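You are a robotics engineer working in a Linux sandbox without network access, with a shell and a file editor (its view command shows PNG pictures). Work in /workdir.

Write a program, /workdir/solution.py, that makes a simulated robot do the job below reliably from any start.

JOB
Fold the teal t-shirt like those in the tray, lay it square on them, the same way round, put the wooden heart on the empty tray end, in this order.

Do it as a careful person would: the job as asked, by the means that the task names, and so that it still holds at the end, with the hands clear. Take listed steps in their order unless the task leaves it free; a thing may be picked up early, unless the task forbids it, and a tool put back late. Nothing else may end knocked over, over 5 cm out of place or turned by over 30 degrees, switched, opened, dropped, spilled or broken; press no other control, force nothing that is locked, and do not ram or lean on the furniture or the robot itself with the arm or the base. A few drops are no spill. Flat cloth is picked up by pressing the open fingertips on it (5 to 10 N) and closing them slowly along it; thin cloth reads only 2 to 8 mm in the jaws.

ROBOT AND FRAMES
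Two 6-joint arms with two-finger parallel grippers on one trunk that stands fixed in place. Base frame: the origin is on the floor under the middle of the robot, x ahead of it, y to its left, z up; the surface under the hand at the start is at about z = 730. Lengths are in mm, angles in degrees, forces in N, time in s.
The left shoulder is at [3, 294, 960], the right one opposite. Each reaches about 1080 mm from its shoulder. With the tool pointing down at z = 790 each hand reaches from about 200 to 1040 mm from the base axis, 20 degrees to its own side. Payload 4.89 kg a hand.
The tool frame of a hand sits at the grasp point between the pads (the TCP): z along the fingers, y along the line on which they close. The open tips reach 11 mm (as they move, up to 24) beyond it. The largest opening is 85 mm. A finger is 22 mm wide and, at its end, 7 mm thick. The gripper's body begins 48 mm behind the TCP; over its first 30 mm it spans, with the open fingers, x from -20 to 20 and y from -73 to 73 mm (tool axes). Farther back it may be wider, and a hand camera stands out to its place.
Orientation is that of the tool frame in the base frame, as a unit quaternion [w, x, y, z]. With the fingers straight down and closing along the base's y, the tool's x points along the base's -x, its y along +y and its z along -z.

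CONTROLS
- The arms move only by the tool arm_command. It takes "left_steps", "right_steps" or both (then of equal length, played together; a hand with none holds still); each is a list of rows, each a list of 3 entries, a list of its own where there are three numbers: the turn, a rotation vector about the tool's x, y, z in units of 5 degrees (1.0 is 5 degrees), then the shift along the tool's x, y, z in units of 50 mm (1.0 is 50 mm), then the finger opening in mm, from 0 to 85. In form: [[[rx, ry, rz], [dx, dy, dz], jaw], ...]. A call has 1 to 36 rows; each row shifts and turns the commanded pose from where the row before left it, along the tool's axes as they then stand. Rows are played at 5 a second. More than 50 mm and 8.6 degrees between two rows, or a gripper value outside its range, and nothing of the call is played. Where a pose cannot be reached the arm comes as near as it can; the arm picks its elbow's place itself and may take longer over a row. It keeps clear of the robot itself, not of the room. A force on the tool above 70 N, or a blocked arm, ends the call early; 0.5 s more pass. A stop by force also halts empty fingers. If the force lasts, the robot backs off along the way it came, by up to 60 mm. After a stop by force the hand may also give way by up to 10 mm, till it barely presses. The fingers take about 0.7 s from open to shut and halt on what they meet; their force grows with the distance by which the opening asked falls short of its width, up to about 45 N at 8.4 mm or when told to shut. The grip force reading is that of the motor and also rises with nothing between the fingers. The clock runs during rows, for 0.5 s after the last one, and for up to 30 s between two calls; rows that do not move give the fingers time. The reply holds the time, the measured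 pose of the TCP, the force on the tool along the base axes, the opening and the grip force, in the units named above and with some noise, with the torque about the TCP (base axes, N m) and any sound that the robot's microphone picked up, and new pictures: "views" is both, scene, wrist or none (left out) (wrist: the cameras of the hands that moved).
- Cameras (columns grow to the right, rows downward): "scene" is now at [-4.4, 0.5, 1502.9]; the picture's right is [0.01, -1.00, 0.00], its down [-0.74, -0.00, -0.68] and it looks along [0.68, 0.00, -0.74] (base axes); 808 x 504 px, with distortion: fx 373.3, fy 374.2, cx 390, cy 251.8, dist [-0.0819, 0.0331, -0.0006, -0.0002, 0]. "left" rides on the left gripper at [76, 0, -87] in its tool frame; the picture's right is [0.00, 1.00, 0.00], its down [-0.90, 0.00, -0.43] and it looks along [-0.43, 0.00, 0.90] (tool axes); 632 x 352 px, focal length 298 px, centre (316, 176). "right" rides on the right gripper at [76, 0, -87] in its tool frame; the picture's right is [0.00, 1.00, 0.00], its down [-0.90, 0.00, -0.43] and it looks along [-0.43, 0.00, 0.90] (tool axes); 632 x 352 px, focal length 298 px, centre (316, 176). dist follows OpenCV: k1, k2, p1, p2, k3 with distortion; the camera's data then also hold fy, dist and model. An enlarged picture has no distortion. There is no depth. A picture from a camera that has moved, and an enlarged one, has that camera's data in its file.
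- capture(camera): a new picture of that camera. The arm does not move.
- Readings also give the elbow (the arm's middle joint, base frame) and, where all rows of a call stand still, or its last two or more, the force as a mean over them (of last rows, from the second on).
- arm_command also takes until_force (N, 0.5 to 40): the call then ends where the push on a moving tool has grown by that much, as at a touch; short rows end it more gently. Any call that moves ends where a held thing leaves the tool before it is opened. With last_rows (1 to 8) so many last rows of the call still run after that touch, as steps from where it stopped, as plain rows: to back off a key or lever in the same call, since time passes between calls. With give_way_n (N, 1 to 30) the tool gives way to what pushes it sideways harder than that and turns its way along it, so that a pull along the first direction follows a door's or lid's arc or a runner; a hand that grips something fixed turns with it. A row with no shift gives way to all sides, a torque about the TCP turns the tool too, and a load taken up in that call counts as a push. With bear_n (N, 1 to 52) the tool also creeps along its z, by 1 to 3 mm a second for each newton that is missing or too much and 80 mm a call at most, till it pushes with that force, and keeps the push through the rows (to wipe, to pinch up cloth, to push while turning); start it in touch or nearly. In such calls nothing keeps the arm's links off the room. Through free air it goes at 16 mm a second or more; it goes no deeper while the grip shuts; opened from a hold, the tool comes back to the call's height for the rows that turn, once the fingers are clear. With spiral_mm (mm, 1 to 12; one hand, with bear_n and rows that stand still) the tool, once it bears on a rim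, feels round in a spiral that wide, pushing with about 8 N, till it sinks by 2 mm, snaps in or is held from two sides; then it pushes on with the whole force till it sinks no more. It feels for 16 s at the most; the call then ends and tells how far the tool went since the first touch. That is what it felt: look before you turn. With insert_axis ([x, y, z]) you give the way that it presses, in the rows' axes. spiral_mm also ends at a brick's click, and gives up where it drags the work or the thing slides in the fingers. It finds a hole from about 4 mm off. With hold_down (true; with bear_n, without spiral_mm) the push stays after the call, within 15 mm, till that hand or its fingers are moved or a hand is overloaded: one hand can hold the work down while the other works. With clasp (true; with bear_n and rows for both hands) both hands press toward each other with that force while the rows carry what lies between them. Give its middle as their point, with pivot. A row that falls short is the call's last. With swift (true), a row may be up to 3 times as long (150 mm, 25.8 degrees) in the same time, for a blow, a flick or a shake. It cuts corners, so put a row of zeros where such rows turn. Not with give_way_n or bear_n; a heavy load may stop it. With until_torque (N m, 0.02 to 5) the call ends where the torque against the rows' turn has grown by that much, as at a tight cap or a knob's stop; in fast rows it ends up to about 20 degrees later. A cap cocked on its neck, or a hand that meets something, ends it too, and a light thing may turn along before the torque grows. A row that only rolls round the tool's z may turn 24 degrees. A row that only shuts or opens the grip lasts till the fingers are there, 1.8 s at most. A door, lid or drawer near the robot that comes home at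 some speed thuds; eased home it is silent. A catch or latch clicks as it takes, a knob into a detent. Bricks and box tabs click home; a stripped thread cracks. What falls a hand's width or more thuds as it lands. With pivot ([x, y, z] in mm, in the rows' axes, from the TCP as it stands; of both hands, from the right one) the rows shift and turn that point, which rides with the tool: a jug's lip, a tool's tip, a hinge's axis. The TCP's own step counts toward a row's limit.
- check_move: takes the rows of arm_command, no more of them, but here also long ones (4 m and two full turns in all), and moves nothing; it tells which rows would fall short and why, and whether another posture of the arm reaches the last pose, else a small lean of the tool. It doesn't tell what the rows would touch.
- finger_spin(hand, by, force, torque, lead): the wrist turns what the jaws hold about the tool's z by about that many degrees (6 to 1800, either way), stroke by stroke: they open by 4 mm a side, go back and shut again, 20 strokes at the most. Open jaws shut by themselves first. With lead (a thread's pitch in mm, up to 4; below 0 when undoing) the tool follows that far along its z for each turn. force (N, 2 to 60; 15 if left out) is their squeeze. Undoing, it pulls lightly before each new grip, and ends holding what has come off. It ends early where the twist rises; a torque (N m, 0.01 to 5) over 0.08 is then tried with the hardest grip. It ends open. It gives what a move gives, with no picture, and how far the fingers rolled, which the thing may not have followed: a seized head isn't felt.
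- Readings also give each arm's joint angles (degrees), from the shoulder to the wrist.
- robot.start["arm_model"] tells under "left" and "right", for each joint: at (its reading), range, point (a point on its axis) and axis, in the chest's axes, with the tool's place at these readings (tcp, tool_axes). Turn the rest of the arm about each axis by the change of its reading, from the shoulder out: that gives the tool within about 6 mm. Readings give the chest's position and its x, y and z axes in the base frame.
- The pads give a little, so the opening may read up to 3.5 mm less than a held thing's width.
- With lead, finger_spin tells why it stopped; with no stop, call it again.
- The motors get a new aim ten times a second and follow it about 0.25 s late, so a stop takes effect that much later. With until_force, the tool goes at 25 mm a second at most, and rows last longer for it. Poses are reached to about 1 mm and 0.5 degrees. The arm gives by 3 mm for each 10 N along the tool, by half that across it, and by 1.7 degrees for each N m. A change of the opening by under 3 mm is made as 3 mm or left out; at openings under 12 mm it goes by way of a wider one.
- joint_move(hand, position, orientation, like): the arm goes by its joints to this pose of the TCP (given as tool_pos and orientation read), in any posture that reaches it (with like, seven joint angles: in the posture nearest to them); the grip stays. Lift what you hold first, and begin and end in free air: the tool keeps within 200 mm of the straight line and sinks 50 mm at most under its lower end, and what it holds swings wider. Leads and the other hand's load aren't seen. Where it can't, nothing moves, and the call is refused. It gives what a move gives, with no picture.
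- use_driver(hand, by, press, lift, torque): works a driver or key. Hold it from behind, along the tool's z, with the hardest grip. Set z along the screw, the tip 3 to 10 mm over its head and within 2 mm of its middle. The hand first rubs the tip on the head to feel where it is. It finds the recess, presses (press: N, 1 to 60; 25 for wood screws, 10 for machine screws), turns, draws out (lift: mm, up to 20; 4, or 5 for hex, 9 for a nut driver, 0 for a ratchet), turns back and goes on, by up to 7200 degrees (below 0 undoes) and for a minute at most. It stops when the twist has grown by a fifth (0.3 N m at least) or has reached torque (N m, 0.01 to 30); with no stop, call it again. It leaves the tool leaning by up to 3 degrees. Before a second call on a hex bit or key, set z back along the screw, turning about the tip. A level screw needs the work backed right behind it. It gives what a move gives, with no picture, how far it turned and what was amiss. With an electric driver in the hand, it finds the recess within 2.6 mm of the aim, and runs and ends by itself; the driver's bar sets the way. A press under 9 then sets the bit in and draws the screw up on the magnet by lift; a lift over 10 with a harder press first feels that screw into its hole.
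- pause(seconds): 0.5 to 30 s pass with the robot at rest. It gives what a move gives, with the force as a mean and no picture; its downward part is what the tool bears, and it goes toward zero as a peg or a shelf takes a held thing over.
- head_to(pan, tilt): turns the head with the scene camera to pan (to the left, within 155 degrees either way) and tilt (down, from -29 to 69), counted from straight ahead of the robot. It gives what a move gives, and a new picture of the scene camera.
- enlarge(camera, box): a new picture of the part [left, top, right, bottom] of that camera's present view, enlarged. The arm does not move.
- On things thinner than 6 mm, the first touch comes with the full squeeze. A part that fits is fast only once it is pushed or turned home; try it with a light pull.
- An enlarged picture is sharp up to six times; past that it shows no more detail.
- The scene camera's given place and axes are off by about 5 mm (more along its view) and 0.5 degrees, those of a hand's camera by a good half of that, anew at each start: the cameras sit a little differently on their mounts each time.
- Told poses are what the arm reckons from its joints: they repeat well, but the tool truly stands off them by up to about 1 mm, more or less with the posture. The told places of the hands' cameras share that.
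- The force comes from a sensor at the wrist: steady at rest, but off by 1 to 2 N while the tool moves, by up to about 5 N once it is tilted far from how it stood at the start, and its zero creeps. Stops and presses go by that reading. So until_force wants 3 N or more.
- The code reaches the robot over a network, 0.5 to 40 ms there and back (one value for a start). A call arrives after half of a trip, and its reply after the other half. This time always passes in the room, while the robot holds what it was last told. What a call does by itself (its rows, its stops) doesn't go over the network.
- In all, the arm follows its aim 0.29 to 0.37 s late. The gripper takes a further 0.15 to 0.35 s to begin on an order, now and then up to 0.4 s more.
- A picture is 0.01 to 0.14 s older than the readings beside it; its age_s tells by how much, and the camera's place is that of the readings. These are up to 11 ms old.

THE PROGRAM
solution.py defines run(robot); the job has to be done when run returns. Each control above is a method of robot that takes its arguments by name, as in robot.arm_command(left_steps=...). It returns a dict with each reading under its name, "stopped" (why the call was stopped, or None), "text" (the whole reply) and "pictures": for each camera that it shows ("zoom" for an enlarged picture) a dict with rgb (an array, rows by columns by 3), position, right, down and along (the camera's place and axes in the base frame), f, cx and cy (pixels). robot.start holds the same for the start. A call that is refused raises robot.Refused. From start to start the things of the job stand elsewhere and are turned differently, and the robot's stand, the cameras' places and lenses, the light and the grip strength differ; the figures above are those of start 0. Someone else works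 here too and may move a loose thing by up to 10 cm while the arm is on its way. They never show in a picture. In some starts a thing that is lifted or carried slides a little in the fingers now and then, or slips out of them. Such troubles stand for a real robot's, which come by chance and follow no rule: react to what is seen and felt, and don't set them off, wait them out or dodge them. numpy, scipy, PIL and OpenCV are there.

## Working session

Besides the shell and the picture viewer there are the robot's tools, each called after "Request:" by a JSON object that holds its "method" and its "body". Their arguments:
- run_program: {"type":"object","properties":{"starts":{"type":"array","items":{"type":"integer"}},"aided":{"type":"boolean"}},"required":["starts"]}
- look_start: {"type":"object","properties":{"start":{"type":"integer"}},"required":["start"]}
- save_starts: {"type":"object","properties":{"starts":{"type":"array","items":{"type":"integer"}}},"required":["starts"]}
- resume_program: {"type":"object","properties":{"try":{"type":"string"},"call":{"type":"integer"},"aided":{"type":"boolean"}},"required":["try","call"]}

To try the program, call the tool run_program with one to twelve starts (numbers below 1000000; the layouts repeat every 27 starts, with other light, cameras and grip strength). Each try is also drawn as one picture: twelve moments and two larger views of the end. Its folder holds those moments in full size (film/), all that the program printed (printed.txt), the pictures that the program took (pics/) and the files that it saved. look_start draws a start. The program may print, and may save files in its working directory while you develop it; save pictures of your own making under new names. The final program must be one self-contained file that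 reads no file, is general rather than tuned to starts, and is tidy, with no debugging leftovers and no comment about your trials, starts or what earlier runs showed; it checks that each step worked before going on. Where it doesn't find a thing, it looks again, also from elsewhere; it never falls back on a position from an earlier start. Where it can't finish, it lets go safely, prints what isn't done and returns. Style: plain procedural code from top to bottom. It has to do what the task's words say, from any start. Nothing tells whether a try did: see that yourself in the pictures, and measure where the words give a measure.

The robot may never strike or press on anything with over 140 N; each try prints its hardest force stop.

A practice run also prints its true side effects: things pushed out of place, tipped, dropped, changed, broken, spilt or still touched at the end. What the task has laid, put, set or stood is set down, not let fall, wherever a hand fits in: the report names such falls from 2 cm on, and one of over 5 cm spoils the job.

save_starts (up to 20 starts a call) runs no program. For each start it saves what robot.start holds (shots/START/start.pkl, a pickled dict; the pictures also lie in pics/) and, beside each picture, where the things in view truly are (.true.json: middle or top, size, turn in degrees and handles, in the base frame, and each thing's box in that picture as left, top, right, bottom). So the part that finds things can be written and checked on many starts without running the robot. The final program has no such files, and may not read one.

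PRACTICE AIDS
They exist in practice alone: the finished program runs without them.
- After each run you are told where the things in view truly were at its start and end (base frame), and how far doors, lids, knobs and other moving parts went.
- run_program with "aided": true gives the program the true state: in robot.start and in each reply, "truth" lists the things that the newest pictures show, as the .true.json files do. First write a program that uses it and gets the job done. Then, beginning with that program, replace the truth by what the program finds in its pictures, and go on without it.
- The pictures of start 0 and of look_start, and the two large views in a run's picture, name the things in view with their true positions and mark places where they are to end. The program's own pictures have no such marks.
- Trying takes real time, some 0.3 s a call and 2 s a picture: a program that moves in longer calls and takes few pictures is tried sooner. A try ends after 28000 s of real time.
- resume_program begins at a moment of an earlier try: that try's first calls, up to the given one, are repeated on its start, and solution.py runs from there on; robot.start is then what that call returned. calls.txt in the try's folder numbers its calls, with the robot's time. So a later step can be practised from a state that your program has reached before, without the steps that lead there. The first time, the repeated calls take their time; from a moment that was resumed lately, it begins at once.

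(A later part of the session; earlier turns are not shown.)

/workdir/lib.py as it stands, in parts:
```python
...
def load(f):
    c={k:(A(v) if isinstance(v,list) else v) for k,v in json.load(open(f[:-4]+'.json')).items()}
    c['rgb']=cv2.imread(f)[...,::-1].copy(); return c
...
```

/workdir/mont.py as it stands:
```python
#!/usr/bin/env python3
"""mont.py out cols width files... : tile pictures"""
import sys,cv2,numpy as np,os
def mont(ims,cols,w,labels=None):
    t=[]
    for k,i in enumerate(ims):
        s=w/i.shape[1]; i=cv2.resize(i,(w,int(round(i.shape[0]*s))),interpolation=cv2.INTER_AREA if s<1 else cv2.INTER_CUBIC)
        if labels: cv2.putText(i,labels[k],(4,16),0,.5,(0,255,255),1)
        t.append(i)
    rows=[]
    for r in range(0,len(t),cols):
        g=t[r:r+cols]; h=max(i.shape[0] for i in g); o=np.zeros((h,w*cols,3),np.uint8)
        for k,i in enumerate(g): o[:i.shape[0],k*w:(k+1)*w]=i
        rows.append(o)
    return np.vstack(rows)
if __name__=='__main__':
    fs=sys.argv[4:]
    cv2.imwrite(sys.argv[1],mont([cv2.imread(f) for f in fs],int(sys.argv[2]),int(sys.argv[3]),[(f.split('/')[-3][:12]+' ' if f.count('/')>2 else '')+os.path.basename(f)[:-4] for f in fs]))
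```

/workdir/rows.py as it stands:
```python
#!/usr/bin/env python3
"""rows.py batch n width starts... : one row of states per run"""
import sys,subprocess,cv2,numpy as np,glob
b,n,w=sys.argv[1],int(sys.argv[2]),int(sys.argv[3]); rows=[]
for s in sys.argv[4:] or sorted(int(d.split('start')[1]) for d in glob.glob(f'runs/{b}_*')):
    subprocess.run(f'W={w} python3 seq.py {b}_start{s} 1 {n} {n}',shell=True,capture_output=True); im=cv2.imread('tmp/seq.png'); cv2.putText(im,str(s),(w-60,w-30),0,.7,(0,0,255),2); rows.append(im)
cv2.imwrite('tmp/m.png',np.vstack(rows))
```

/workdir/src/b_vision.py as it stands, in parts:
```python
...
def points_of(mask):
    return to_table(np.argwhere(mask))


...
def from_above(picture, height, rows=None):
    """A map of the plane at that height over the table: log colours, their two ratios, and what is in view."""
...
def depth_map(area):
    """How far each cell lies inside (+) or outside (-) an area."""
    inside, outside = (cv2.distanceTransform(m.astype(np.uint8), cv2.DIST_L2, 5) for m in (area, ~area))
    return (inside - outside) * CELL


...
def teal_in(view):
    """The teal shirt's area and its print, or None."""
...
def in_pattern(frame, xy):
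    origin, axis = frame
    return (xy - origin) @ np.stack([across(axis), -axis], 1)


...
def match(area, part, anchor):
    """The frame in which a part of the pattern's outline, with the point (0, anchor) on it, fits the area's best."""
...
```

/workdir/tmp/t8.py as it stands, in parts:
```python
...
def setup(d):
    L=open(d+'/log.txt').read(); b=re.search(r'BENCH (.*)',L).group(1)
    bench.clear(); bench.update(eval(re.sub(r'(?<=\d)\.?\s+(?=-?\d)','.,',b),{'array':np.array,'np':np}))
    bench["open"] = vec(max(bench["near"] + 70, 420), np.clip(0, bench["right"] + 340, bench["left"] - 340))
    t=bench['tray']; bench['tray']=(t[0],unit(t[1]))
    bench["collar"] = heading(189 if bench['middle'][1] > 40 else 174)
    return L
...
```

```bash
cd /workdir; for s in 2 10 14 15 16 17 18 19 22 12 23; do echo "== $s"; grep -E 'RECT|TRAY' runs/023_start$s/log.txt | uniq | tail -n +5 | cut -c1-62 | tr '\n' ';' | sed 's/  */ /g; s/beyond//g; s/guess[^;]*//g' | cut -c1-520; echo; done; python3 rows.py 023 9 205 2 11 12 14 15 18 22 23
```

```text
== 2
 RECT [838. 734.] 14.1 211 x 186  [8. 8.]; TRAY [810. 736.] 10.6 ; TRAY [810. 732.] 10.1 ; TRAY [534. 406.] -4.0 ; RECT [578. 393.] -0.4 205 x 173  [3. 9.]; RECT [494. 146.] -177.0 217 x 178  [7. 6.]; RECT [572. 383.] -1.4 210 x 178  [ 4. 11.]; TRAY [534. 404.] -4.5 ; TRAY [808. 732.] 9.1 ;

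== 10
 RECT [970. 424.] 8.2 220 x 185  [6. 8.]; TRAY [935. 431.] 3.7 ; TRAY [907. 421.] 3.7 ; TRAY [600. 226.] -4.5 ; RECT [645. 215.] -0.4 207 x 173  [4. 8.]; RECT [586. -31.] 170.5 227 x 175  [ 5. 10.]; RECT [644. 208.] -3.4 222 x 174  [3. 9.]; TRAY [602. 224.] -4.5 ; TRAY [891. 419.] 2.7 ; TRAY [925. 419.] 3.2 ; TRAY [895. 417.] 2.7 ;

== 14
 RECT [844. 719.] 15.4 221 x 147  [17. 9.]; TRAY [814. 709.] 8.4 ; TRAY [800. 739.] 5.9 ; TRAY [528. 384.] -4.5 ; RECT [573. 372.] -1.5 205 x 171  [7. 7.]; RECT [489. 125.] -170.5 216 x 168  [ 3. 10.]; RECT [581. 374.] 1.5 210 x 171  [ 5. 11.]; TRAY [528. 384.] -4.0 ; TRAY [820. 741.] 5.4 ; TRAY [782. 735.] 4.9 ; TRAY [820. 739.] 4.9 ; TRAY [770. 733.] 4.9 ; TRAY [810. 737.] 4.9 ;

== 15
 RECT [744. 320.] 7.5 214 x 178  [5. 8.]; TRAY [710. 325.] 4.0 ; TRAY [700. 325.] 4.0 ; TRAY [528. 162.] -4.0 ; RECT [573. 151.] 0.3 207 x 173  [5. 8.]; RECT [487. -92.] 170.5 216 x 166  [ 6. 11.]; RECT [575. 149.] 0.3 215 x 169  [5. 7.];

== 16
 RECT [778. 379.] 21.0 211 x 174  [4. 8.]; TRAY [744. 378.] 18.5 ; TRAY [746. 370.] 18.0 ; TRAY [532. 162.] -4.5 ; RECT [575. 151.] -0.4 207 x 173  [4. 7.]; RECT [485. -83.] 176.5 218 x 170  [ 3. 10.]; RECT [580. 146.] -0.4 214 x 170  [6. 5.]; TRAY [532. 162.] -4.5 ; TRAY [762. 370.] 18.0 ; TRAY [734. 358.] 17.0 ; TRAY [750. 364.] 18.0 ;

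== 17
 RECT [683. 343.] 13.9 212 x 177  [6. 7.]; TRAY [646. 346.] 10.9 ; TRAY [632. 354.] 10.4 ; TRAY [528. 166.] -4.0 ; RECT [574. 154.] -0.3 205 x 171  [4. 7.]; RECT [499. -94.] 173.5 223 x 171  [ 4. 10.]; RECT [564. 152.] -0.3 204 x 158  [5. 8.]; TRAY [528. 166.] -4.0 ; TRAY [632. 358.] 9.9 ;

== 18
 RECT [785. 462.] -16.4 206 x 186  [5. 7.]; TRAY [753. 485.] -16.9 ; TRAY [765. 487.] -16.9 ; TRAY [528. 214.] -4.0 ; RECT [572. 203.] -1.5 208 x 173  [5. 7.]; RECT [468. -41.] 176.5 215 x 171  [7. 8.]; RECT [572. 203.] 1.5 208 x 171  [2. 6.]; TRAY [530. 214.] -4.0 ; TRAY [763. 483.] -16.9 ;

== 19
 RECT [820. 510.] 23.3 218 x 179  [5. 8.]; TRAY [783. 507.] 19.8 ; TRAY [775. 497.] 18.8 ; TRAY [526. 216.] -4.5 ; RECT [569. 206.] -0.1 207 x 174  [ 5. 10.]; RECT [487. -38.] 180.0 219 x 166  [ 5. 13.]; RECT [568. 206.] 0.9 211 x 156  [7. 9.]; RECT [567. 215.] 1.9 208 x 170  [ 4. 10.]; TRAY [532. 216.] -4.0 ; TRAY [773. 505.] 18.8 ;

== 22
 RECT [693. 461.] 15.0 210 x 179  [4. 7.]; TRAY [659. 463.] 12.5 ; TRAY [667. 457.] 12.5 ; TRAY [528. 188.] -4.0 ; RECT [570. 178.] -0.1 209 x 175  [5. 8.]; RECT [475. -53.] -179.0 219 x 166  [ 4. 12.]; RECT [555. 186.] 6.9 201 x 164  [6. 8.]; RECT [582. 172.] -2.1 202 x 173  [7. 8.]; TRAY [536. 190.] -5.0 ; TRAY [667. 453.] 12.0 ;

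== 12
 RECT [776. 267.] 14.9 215 x 176  [4. 7.]; TRAY [743. 267.] 13.4 ; TRAY [727. 263.] 12.9 ; TRAY [530. 66.] -4.5 ; RECT [574. 57.] -1.0 207 x 174  [4. 8.]; RECT [ 493. -195.] 173.0 216 x 185  [5. 6.]; RECT [578. 61.] -0.0 213 x 194  [ 4. 12.]; RECT [584. 57.] 1.0 208 x 213  [10. 9.]; RECT [585. 55.] -0.0 211 x 232  [15. 14.]; TRAY [544. 66.] -4.5 ;

== 23
 RECT [629. 421.] -0.4 206 x 182  [4. 7.]; TRAY [597. 433.] -2.9 ; TRAY [601. 433.] -2.9 ; TRAY [528. 230.] -4.5 ; RECT [572. 219.] -2.5 207 x 172  [5. 7.]; RECT [478. -31.] 171.5 214 x 189  [ 6. 11.];
```

View /workdir/tmp/m.png

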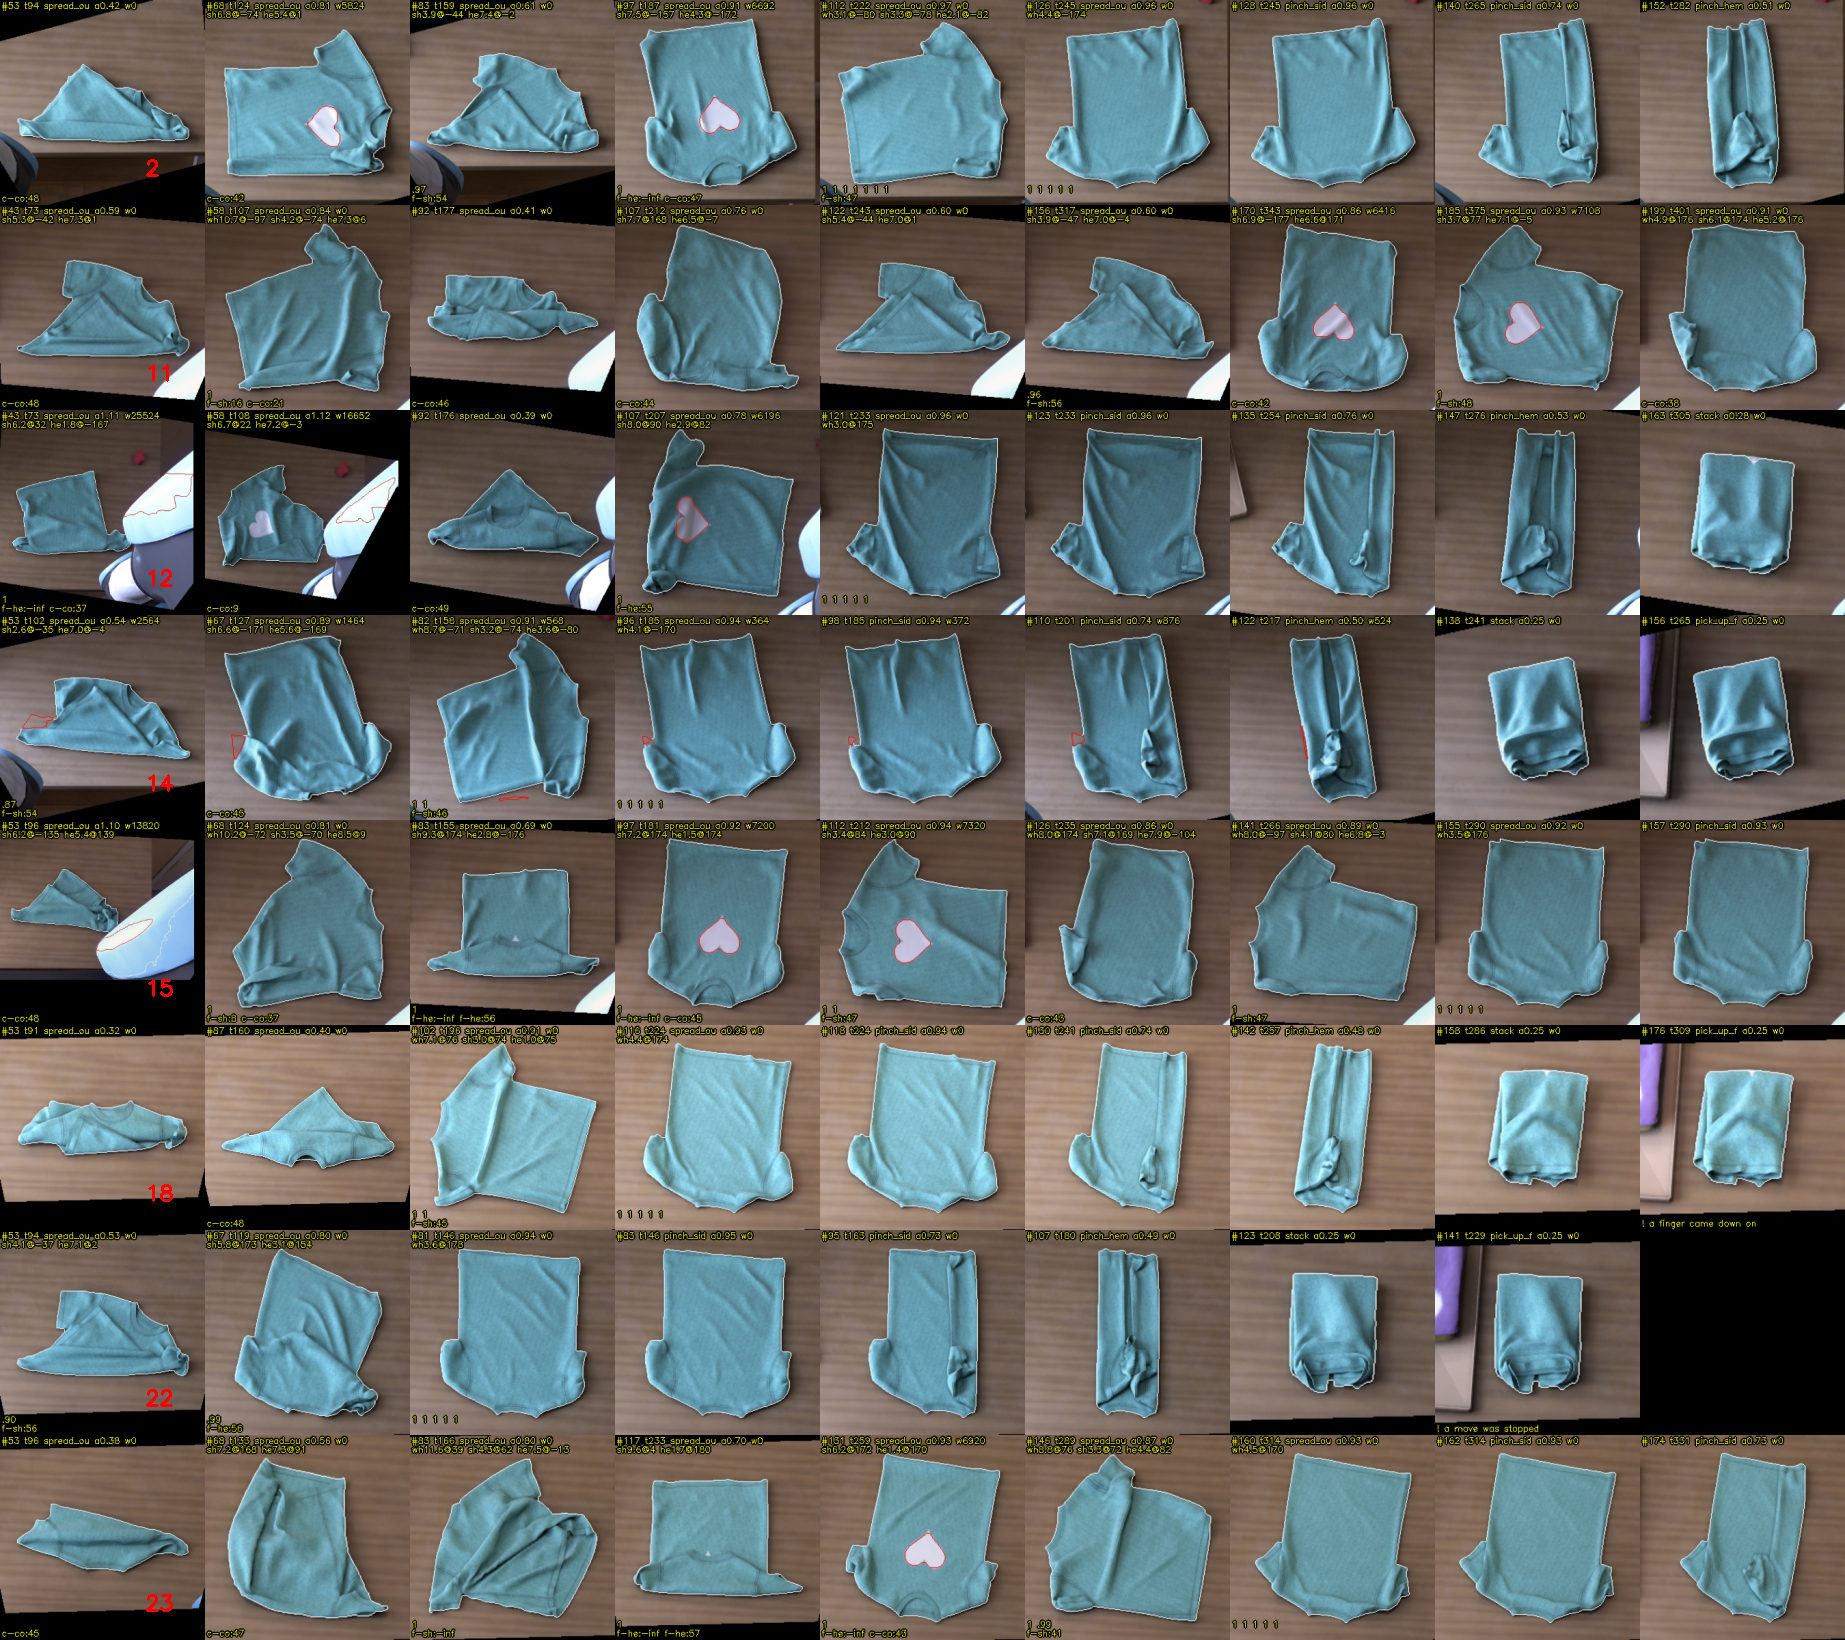

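```bash
cd /workdir; grep -B14 -A2 'finger came down' runs/023_start18/log.txt | grep -v 'joints allow' | cut -c1-170; ls runs/023_start12/pics | grep scene.png | head -12 | tr '\n' ' '; ls runs/023_start14/*tray.jpg; python3 - <<'E'
import cv2,glob
from mont import mont
f=sorted(glob.glob('runs/023_start12/pics/*scene.png'))[10]; g=sorted(glob.glob('runs/015_start12/pics/*scene.png'))[10]; h=sorted(glob.glob('runs/023_start15/pics/*scene.png'))[10]
a=mont([cv2.imread(x) for x in(f,g,h)],3,600)
b=mont([cv2.imread(x) for x in sorted(glob.glob('runs/023_start14/*tray.jpg'))[2:][:1]+sorted(glob.glob('runs/023_start14/*tray.jpg'))[-5:]],6,300)
import numpy as np; cv2.imwrite('tmp/m.png',np.vstack([a,b]))
E
```

```text
#190 go<travel<park t=336 |l [ 332.  500. 1071.] F[1. 0. 0.] w85.1  
  RECT [572. 203.] 1.5 208 x 171 beyond [2. 6.]
  MISFIT 6.7
  RECT [572. 203.] 1.5 208 x 171 beyond [2. 6.]
  MISFIT 6.7
#191 search<see_heart<_ t=336 capture 
  HEART [ 888. -351.]
#192 go<travel<hover_over_heart t=338 |r [ 887. -348.  922.] F[ 0.  0. -0.] w65.9  
#193 hover_over_heart<move_heart<place_heart t=338 capture 
#194 go<move_heart<place_heart t=339 |r [ 899. -358.  830.] F[ 1. -0.  0.] w65.9  
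#195 go<move_heart<place_heart t=343 |r [ 899. -356.  764.] F[-1. -1.  2.] w66.2  stopped in row 13 (right hand): the force on the tool change
#196 set_jaws<move_heart<place_heart t=344 |r [ 899. -356.  764.] F[ 0. -1.  1.] w65.9  
#197 go<move_heart<place_heart t=345 |r [ 900. -356.  874.] F[ 0. -0. -1.] w65.9  
#198 go<travel<park t=347 |r [ 331. -499. 1076.] F[0. 0. 0.] w65.9  
Trying again: a finger came down on something beside the heart
#199 set_jaws<release<let_go t=349 |l [ 331.  500. 1072.] F[0. 1. 0.] w40.0 |r [ 331. -499. 1076.] F[ 0. -0.  0.] w40.0  
#200 go<release<let_go t=350 |l [ 330.  500. 1127.] F[0. 1. 0.] w40.0 |r [ 331. -499. 1132.] F[ 1.  0. -0.] w40.0  
000_scene.png 002_scene.png 003_scene.png 004_scene.png 005_scene.png 006_scene.png 007_scene.png 008_scene.png 023_scene.png 033_scene.png 051_scene.png 070_scene.png runs/023_start14/v005_tray.jpg
runs/023_start14/v139_tray.jpg
runs/023_start14/v141_tray.jpg
runs/023_start14/v151_tray.jpg
runs/023_start14/v184_tray.jpg
runs/023_start14/v194_tray.jpg
runs/023_start14/v204_tray.jpg
runs/023_start14/v214_tray.jpg
runs/023_start14/v224_tray.jpg
runs/023_start14/v234_tray.jpg
```

View /workdir/tmp/m.png

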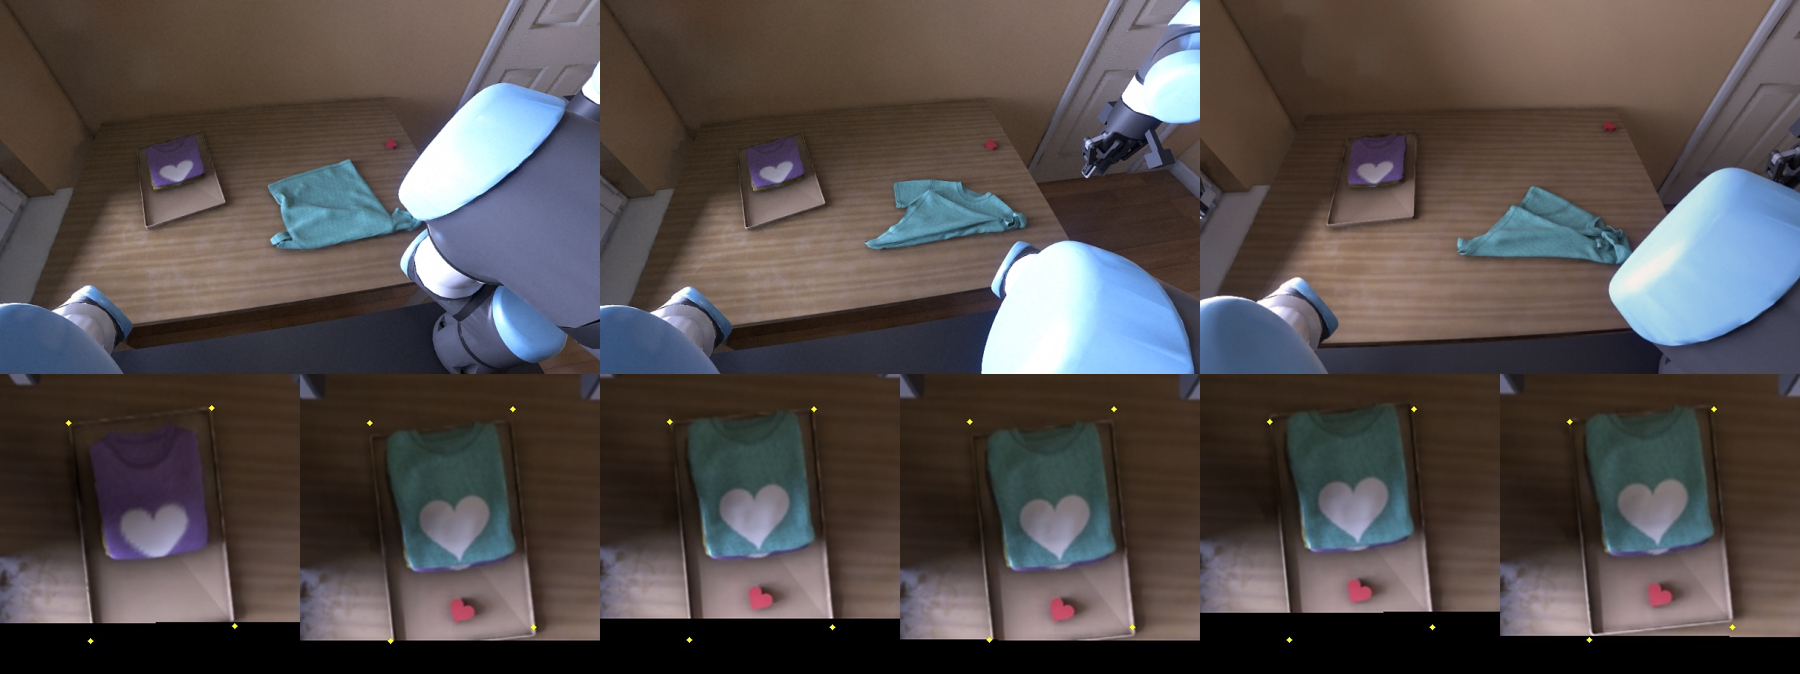

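```bash
cd /workdir; grep -A22 'finger came down' runs/023_start18/log.txt | grep -v 'joints allow' | cut -c1-150 | sed -n '5,12p'; cat > tmp/t10.py <<'E'
exec(open('/workdir/tmp/t8.py').read().split("if __name__")[0])
for d in sorted(glob.glob('runs/023_*')+glob.glob('runs/015_*')):
    L=setup(d) if '015' in d else open(d+'/log.txt').read()
    zs=sorted(glob.glob(d+'/pics/*_zoom.png')); S=re.findall(r'SEE (\w+)',L)
    k=next((i for i,s in enumerate(S) if s in('pinch_side','fold_over')),None)
    if k is None or len(S)<k+3: continue
    A=[teal_in(from_above(lib.load(z),4))[0] for z in zs[k:k+3]]
    fr,_=match(A[0], lambda u, v: (u < 140) | (v > 230), 15); R=[]
    for side,a,b in((1,A[0],A[1]),(-1,A[1],A[2])):
        uv=in_pattern(fr,points_of(a))*vec(side,1); w=in_pattern(fr,points_of(b))*vec(side,1)
        sl=np.clip(uv[(uv[:, 0] > uv[uv[:, 1] < 220, 0].max() - 35) & (uv[:, 1] < 220), 1].mean(), 100, 140)
        e=lambda q,v: q[np.abs(q[:,1]-v)<6,0].max(initial=0)
        R.append('tip %.0f v%.0f -> '%(e(uv,sl),sl)+' '.join('%.0f'%e(w,v) for v in(50,100,150,210,300,390))+' opp %.0f>%.0f %.0f>%.0f'%(e(uv*[-1,1],250),e(w*[-1,1],250),e(uv*[-1,1],390),e(w*[-1,1],390)))
    print(d[5:].ljust(12),' | '.join(R))
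E
python3 tmp/t10.py
```

```text
#202 search<see_heart<_ t=351 capture 
  HEART [ 878. -296.]
#203 go<travel<hover_over_heart t=353 |r [ 877. -293.  922.] F[-0.  0.  0.] w65.9  
#204 hover_over_heart<move_heart<place_heart t=353 capture 
#205 go<move_heart<place_heart t=354 |r [ 890. -302.  830.] F[ 0. -0. -0.] w65.9  
#206 go<move_heart<place_heart t=358 |r [ 890. -302.  754.] F[ 0. -0.  0.] w65.9  
#207 set_jaws<move_heart<place_heart t=359 |r [ 890. -302.  754.] F[ 0. -0.  0.] w40.0  
#208 go<move_heart<place_heart t=367 |r [397. 223. 778.] F[ 0. -0. -0.] w40.0  
015_start0   tip 198 v116 -> 83 85 86 87 88 86 opp 163>160 165>159 | tip 190 v124 -> 89 86 83 85 86 82 opp 88>88 86>85
015_start1   tip 183 v126 -> 91 98 98 101 102 97 opp 160>157 162>157 | tip 207 v129 -> 85 85 83 81 82 82 opp 102>100 97>97
015_start10  tip 188 v121 -> 86 87 88 87 88 86 opp 155>155 157>157 | tip 184 v140 -> 82 84 83 82 86 85 opp 88>86 86>86
015_start13  tip 194 v116 -> 96 96 97 97 96 91 opp 152>148 157>149 | tip 221 v122 -> 89 88 86 87 89 87 opp 97>95 91>87
015_start20  tip 185 v132 -> 83 84 84 85 87 86 opp 162>156 166>156 | tip 199 v129 -> 80 80 79 81 85 86 opp 86>82 86>77
015_start5   tip 190 v126 -> 86 86 86 86 86 84 opp 162>160 158>154 | tip 194 v128 -> 82 84 82 84 86 86 opp 86>80 84>76
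015_start9   tip 246 v117 -> 91 94 96 98 97 98 opp 156>155 157>157 | tip 182 v133 -> 88 90 87 87 90 90 opp 98>96 98>99
023_start10  tip 187 v119 -> 84 86 88 91 88 84 opp 161>158 162>160 | tip 248 v119 -> 97 93 92 91 85 77 opp 91>89 84>86
023_start12  tip 185 v107 -> 94 93 92 90 86 78 opp 153>153 155>155 | tip 228 v120 -> 95 93 91 90 90 85 opp 88>88 78>76
023_start14  tip 201 v114 -> 85 86 87 88 89 92 opp 159>157 156>156 | tip 195 v140 -> 86 89 89 87 86 80 opp 88>86 92>91
023_start15  tip 179 v129 -> 78 83 84 88 91 86 opp 157>155 151>149 | tip 184 v128 -> 93 92 88 86 84 71 opp 90>84 86>80
023_start16  tip 202 v128 -> 92 91 92 91 90 85 opp 157>154 160>156 | tip 195 v130 -> 81 82 80 81 81 79 opp 91>89 85>83
023_start17  tip 182 v125 -> 86 86 86 87 86 81 opp 155>153 156>152 | tip 192 v111 -> 97 93 87 90 89 84 opp 86>80 81>75
023_start18  tip 202 v111 -> 94 97 96 95 93 86 opp 155>151 157>151 | tip 204 v132 -> 85 84 82 82 79 75 opp 94>86 86>81
023_start19  tip 199 v114 -> 82 81 81 80 76 76 opp 157>157 165>162 | tip 201 v129 -> 86 86 86 90 88 87 opp 78>76 76>74
023_start2   tip 205 v124 -> 76 83 84 87 88 83 opp 153>153 153>153 | tip 240 v117 -> 97 97 96 96 92 85 opp 87>87 83>82
023_start22  tip 178 v125 -> 89 89 88 86 82 74 opp 159>157 165>159 | tip 202 v140 -> 80 80 82 83 85 87 opp 84>84 74>74
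023_start23  tip 204 v129 -> 91 95 95 95 95 85 opp 156>153 159>155 | tip 214 v124 -> 86 99 96 95 90 84 opp 95>96 85>90
```

```bash
cd /workdir; cat > tmp/t11.py <<'E'
exec(open('/workdir/tmp/t8.py').read().split("if __name__")[0])
for d in sorted(glob.glob('runs/023_*')+glob.glob('runs/015_*')):
    R=[];T=[];Bm=0
    for z in sorted(glob.glob(d+'/pics/*_zoom.png'))[1:14]:
        v=from_above(lib.load(z),5); r=teal_in(v)
        if r is None or r[0].sum()*4>1.05*SHIRT_AREA: continue
        cloth=r[0]&~r[1]; pal=v['logs'].min(2); dm=depth_map(r[0]); ring=(dm<-6)&(dm>-40)&v['seen']
        c=np.median(pal[cloth]); T.append(np.percentile(pal[ring],90)-c)
        if r[1].sum()*4>500:
            near=ring&(depth_map(r[1])>-90)
            R.append('%d:%.2f/%.2f'%(r[1].sum()*4,np.median(pal[r[1]])-c,np.percentile(pal[near],75)-c if near.any() else 0))
    clip=[]
    for z in sorted(glob.glob(d+'/pics/*_left.png'))[1::3]:
        im=cv2.imread(z).astype(float); g=np.log((im[...,1]+4)/(im[...,2]+4)); t=(g>0.1)&(np.log((im[...,0]+4)/(im[...,1]+4))<0.6*g+0.03)
        if t.sum()>3000: clip.append(((im[...,0]>=250)&t&(g<0.25)).sum()/t.sum())
    print(d[5:].ljust(12),'table max %.2f'%max(T),'clip %.3f'%max(clip),*R)
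E
python3 tmp/t11.py
```

```text
015_start0   table max 0.61 clip 0.021 656:0.57/-0.30 940:0.40/0.46 1652:0.82/0.14 3408:0.72/0.23 516:0.93/0.50
015_start1   table max 0.24 clip 0.001 3820:0.90/0.04 4648:0.80/0.16 4064:0.82/0.05
015_start10  table max 0.27 clip 0.000
015_start12  table max 0.38 clip 0.000 5036:0.84/0.07 6928:0.79/0.00 1916:0.77/0.00
015_start13  table max 0.23 clip 0.003
015_start2   table max 0.57 clip 0.004 568:0.74/0.18 860:0.40/0.43 3764:0.80/0.12 804:0.42/0.42 2128:0.43/0.48
015_start20  table max 0.06 clip 0.046
015_start21  table max 0.18 clip 0.000 4304:0.74/-0.25 7760:0.64/-0.21 2472:0.72/-0.21
015_start4   table max 0.28 clip 0.000 2524:0.58/-0.09
015_start5   table max 0.34 clip 0.017
015_start7   table max 0.51 clip 0.047 6832:0.81/0.22 6680:0.81/0.00 2340:0.74/0.04 1704:0.67/0.31 3684:0.76/0.05
015_start9   table max 0.25 clip 0.000 8380:0.72/-0.47 6916:0.85/0.12
023_start10  table max 0.26 clip 0.001
023_start11  table max 0.25 clip 0.000 3844:0.88/0.08 6416:0.77/0.00
023_start12  table max 0.32 clip 0.000 7080:1.16/-0.03 3264:0.73/-0.05 4044:0.93/0.28 6196:0.54/0.06
023_start14  table max 0.57 clip 0.028 2564:0.37/0.46 1464:0.40/0.51 568:0.34/0.35 888:0.40/0.48 568:0.44/0.56
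023_start15  table max 0.18 clip 0.000 7200:0.78/0.00 7320:0.78/0.00
023_start16  table max 0.19 clip 0.025
023_start17  table max 0.18 clip 0.110
023_start18  table max 0.20 clip 0.032
023_start19  table max 0.24 clip 0.010
023_start2   table max 0.46 clip 0.025 5824:0.74/-0.13 6692:0.74/0.00
023_start22  table max 0.22 clip 0.001
023_start23  table max 0.05 clip 0.008 6920:0.72/0.00
```

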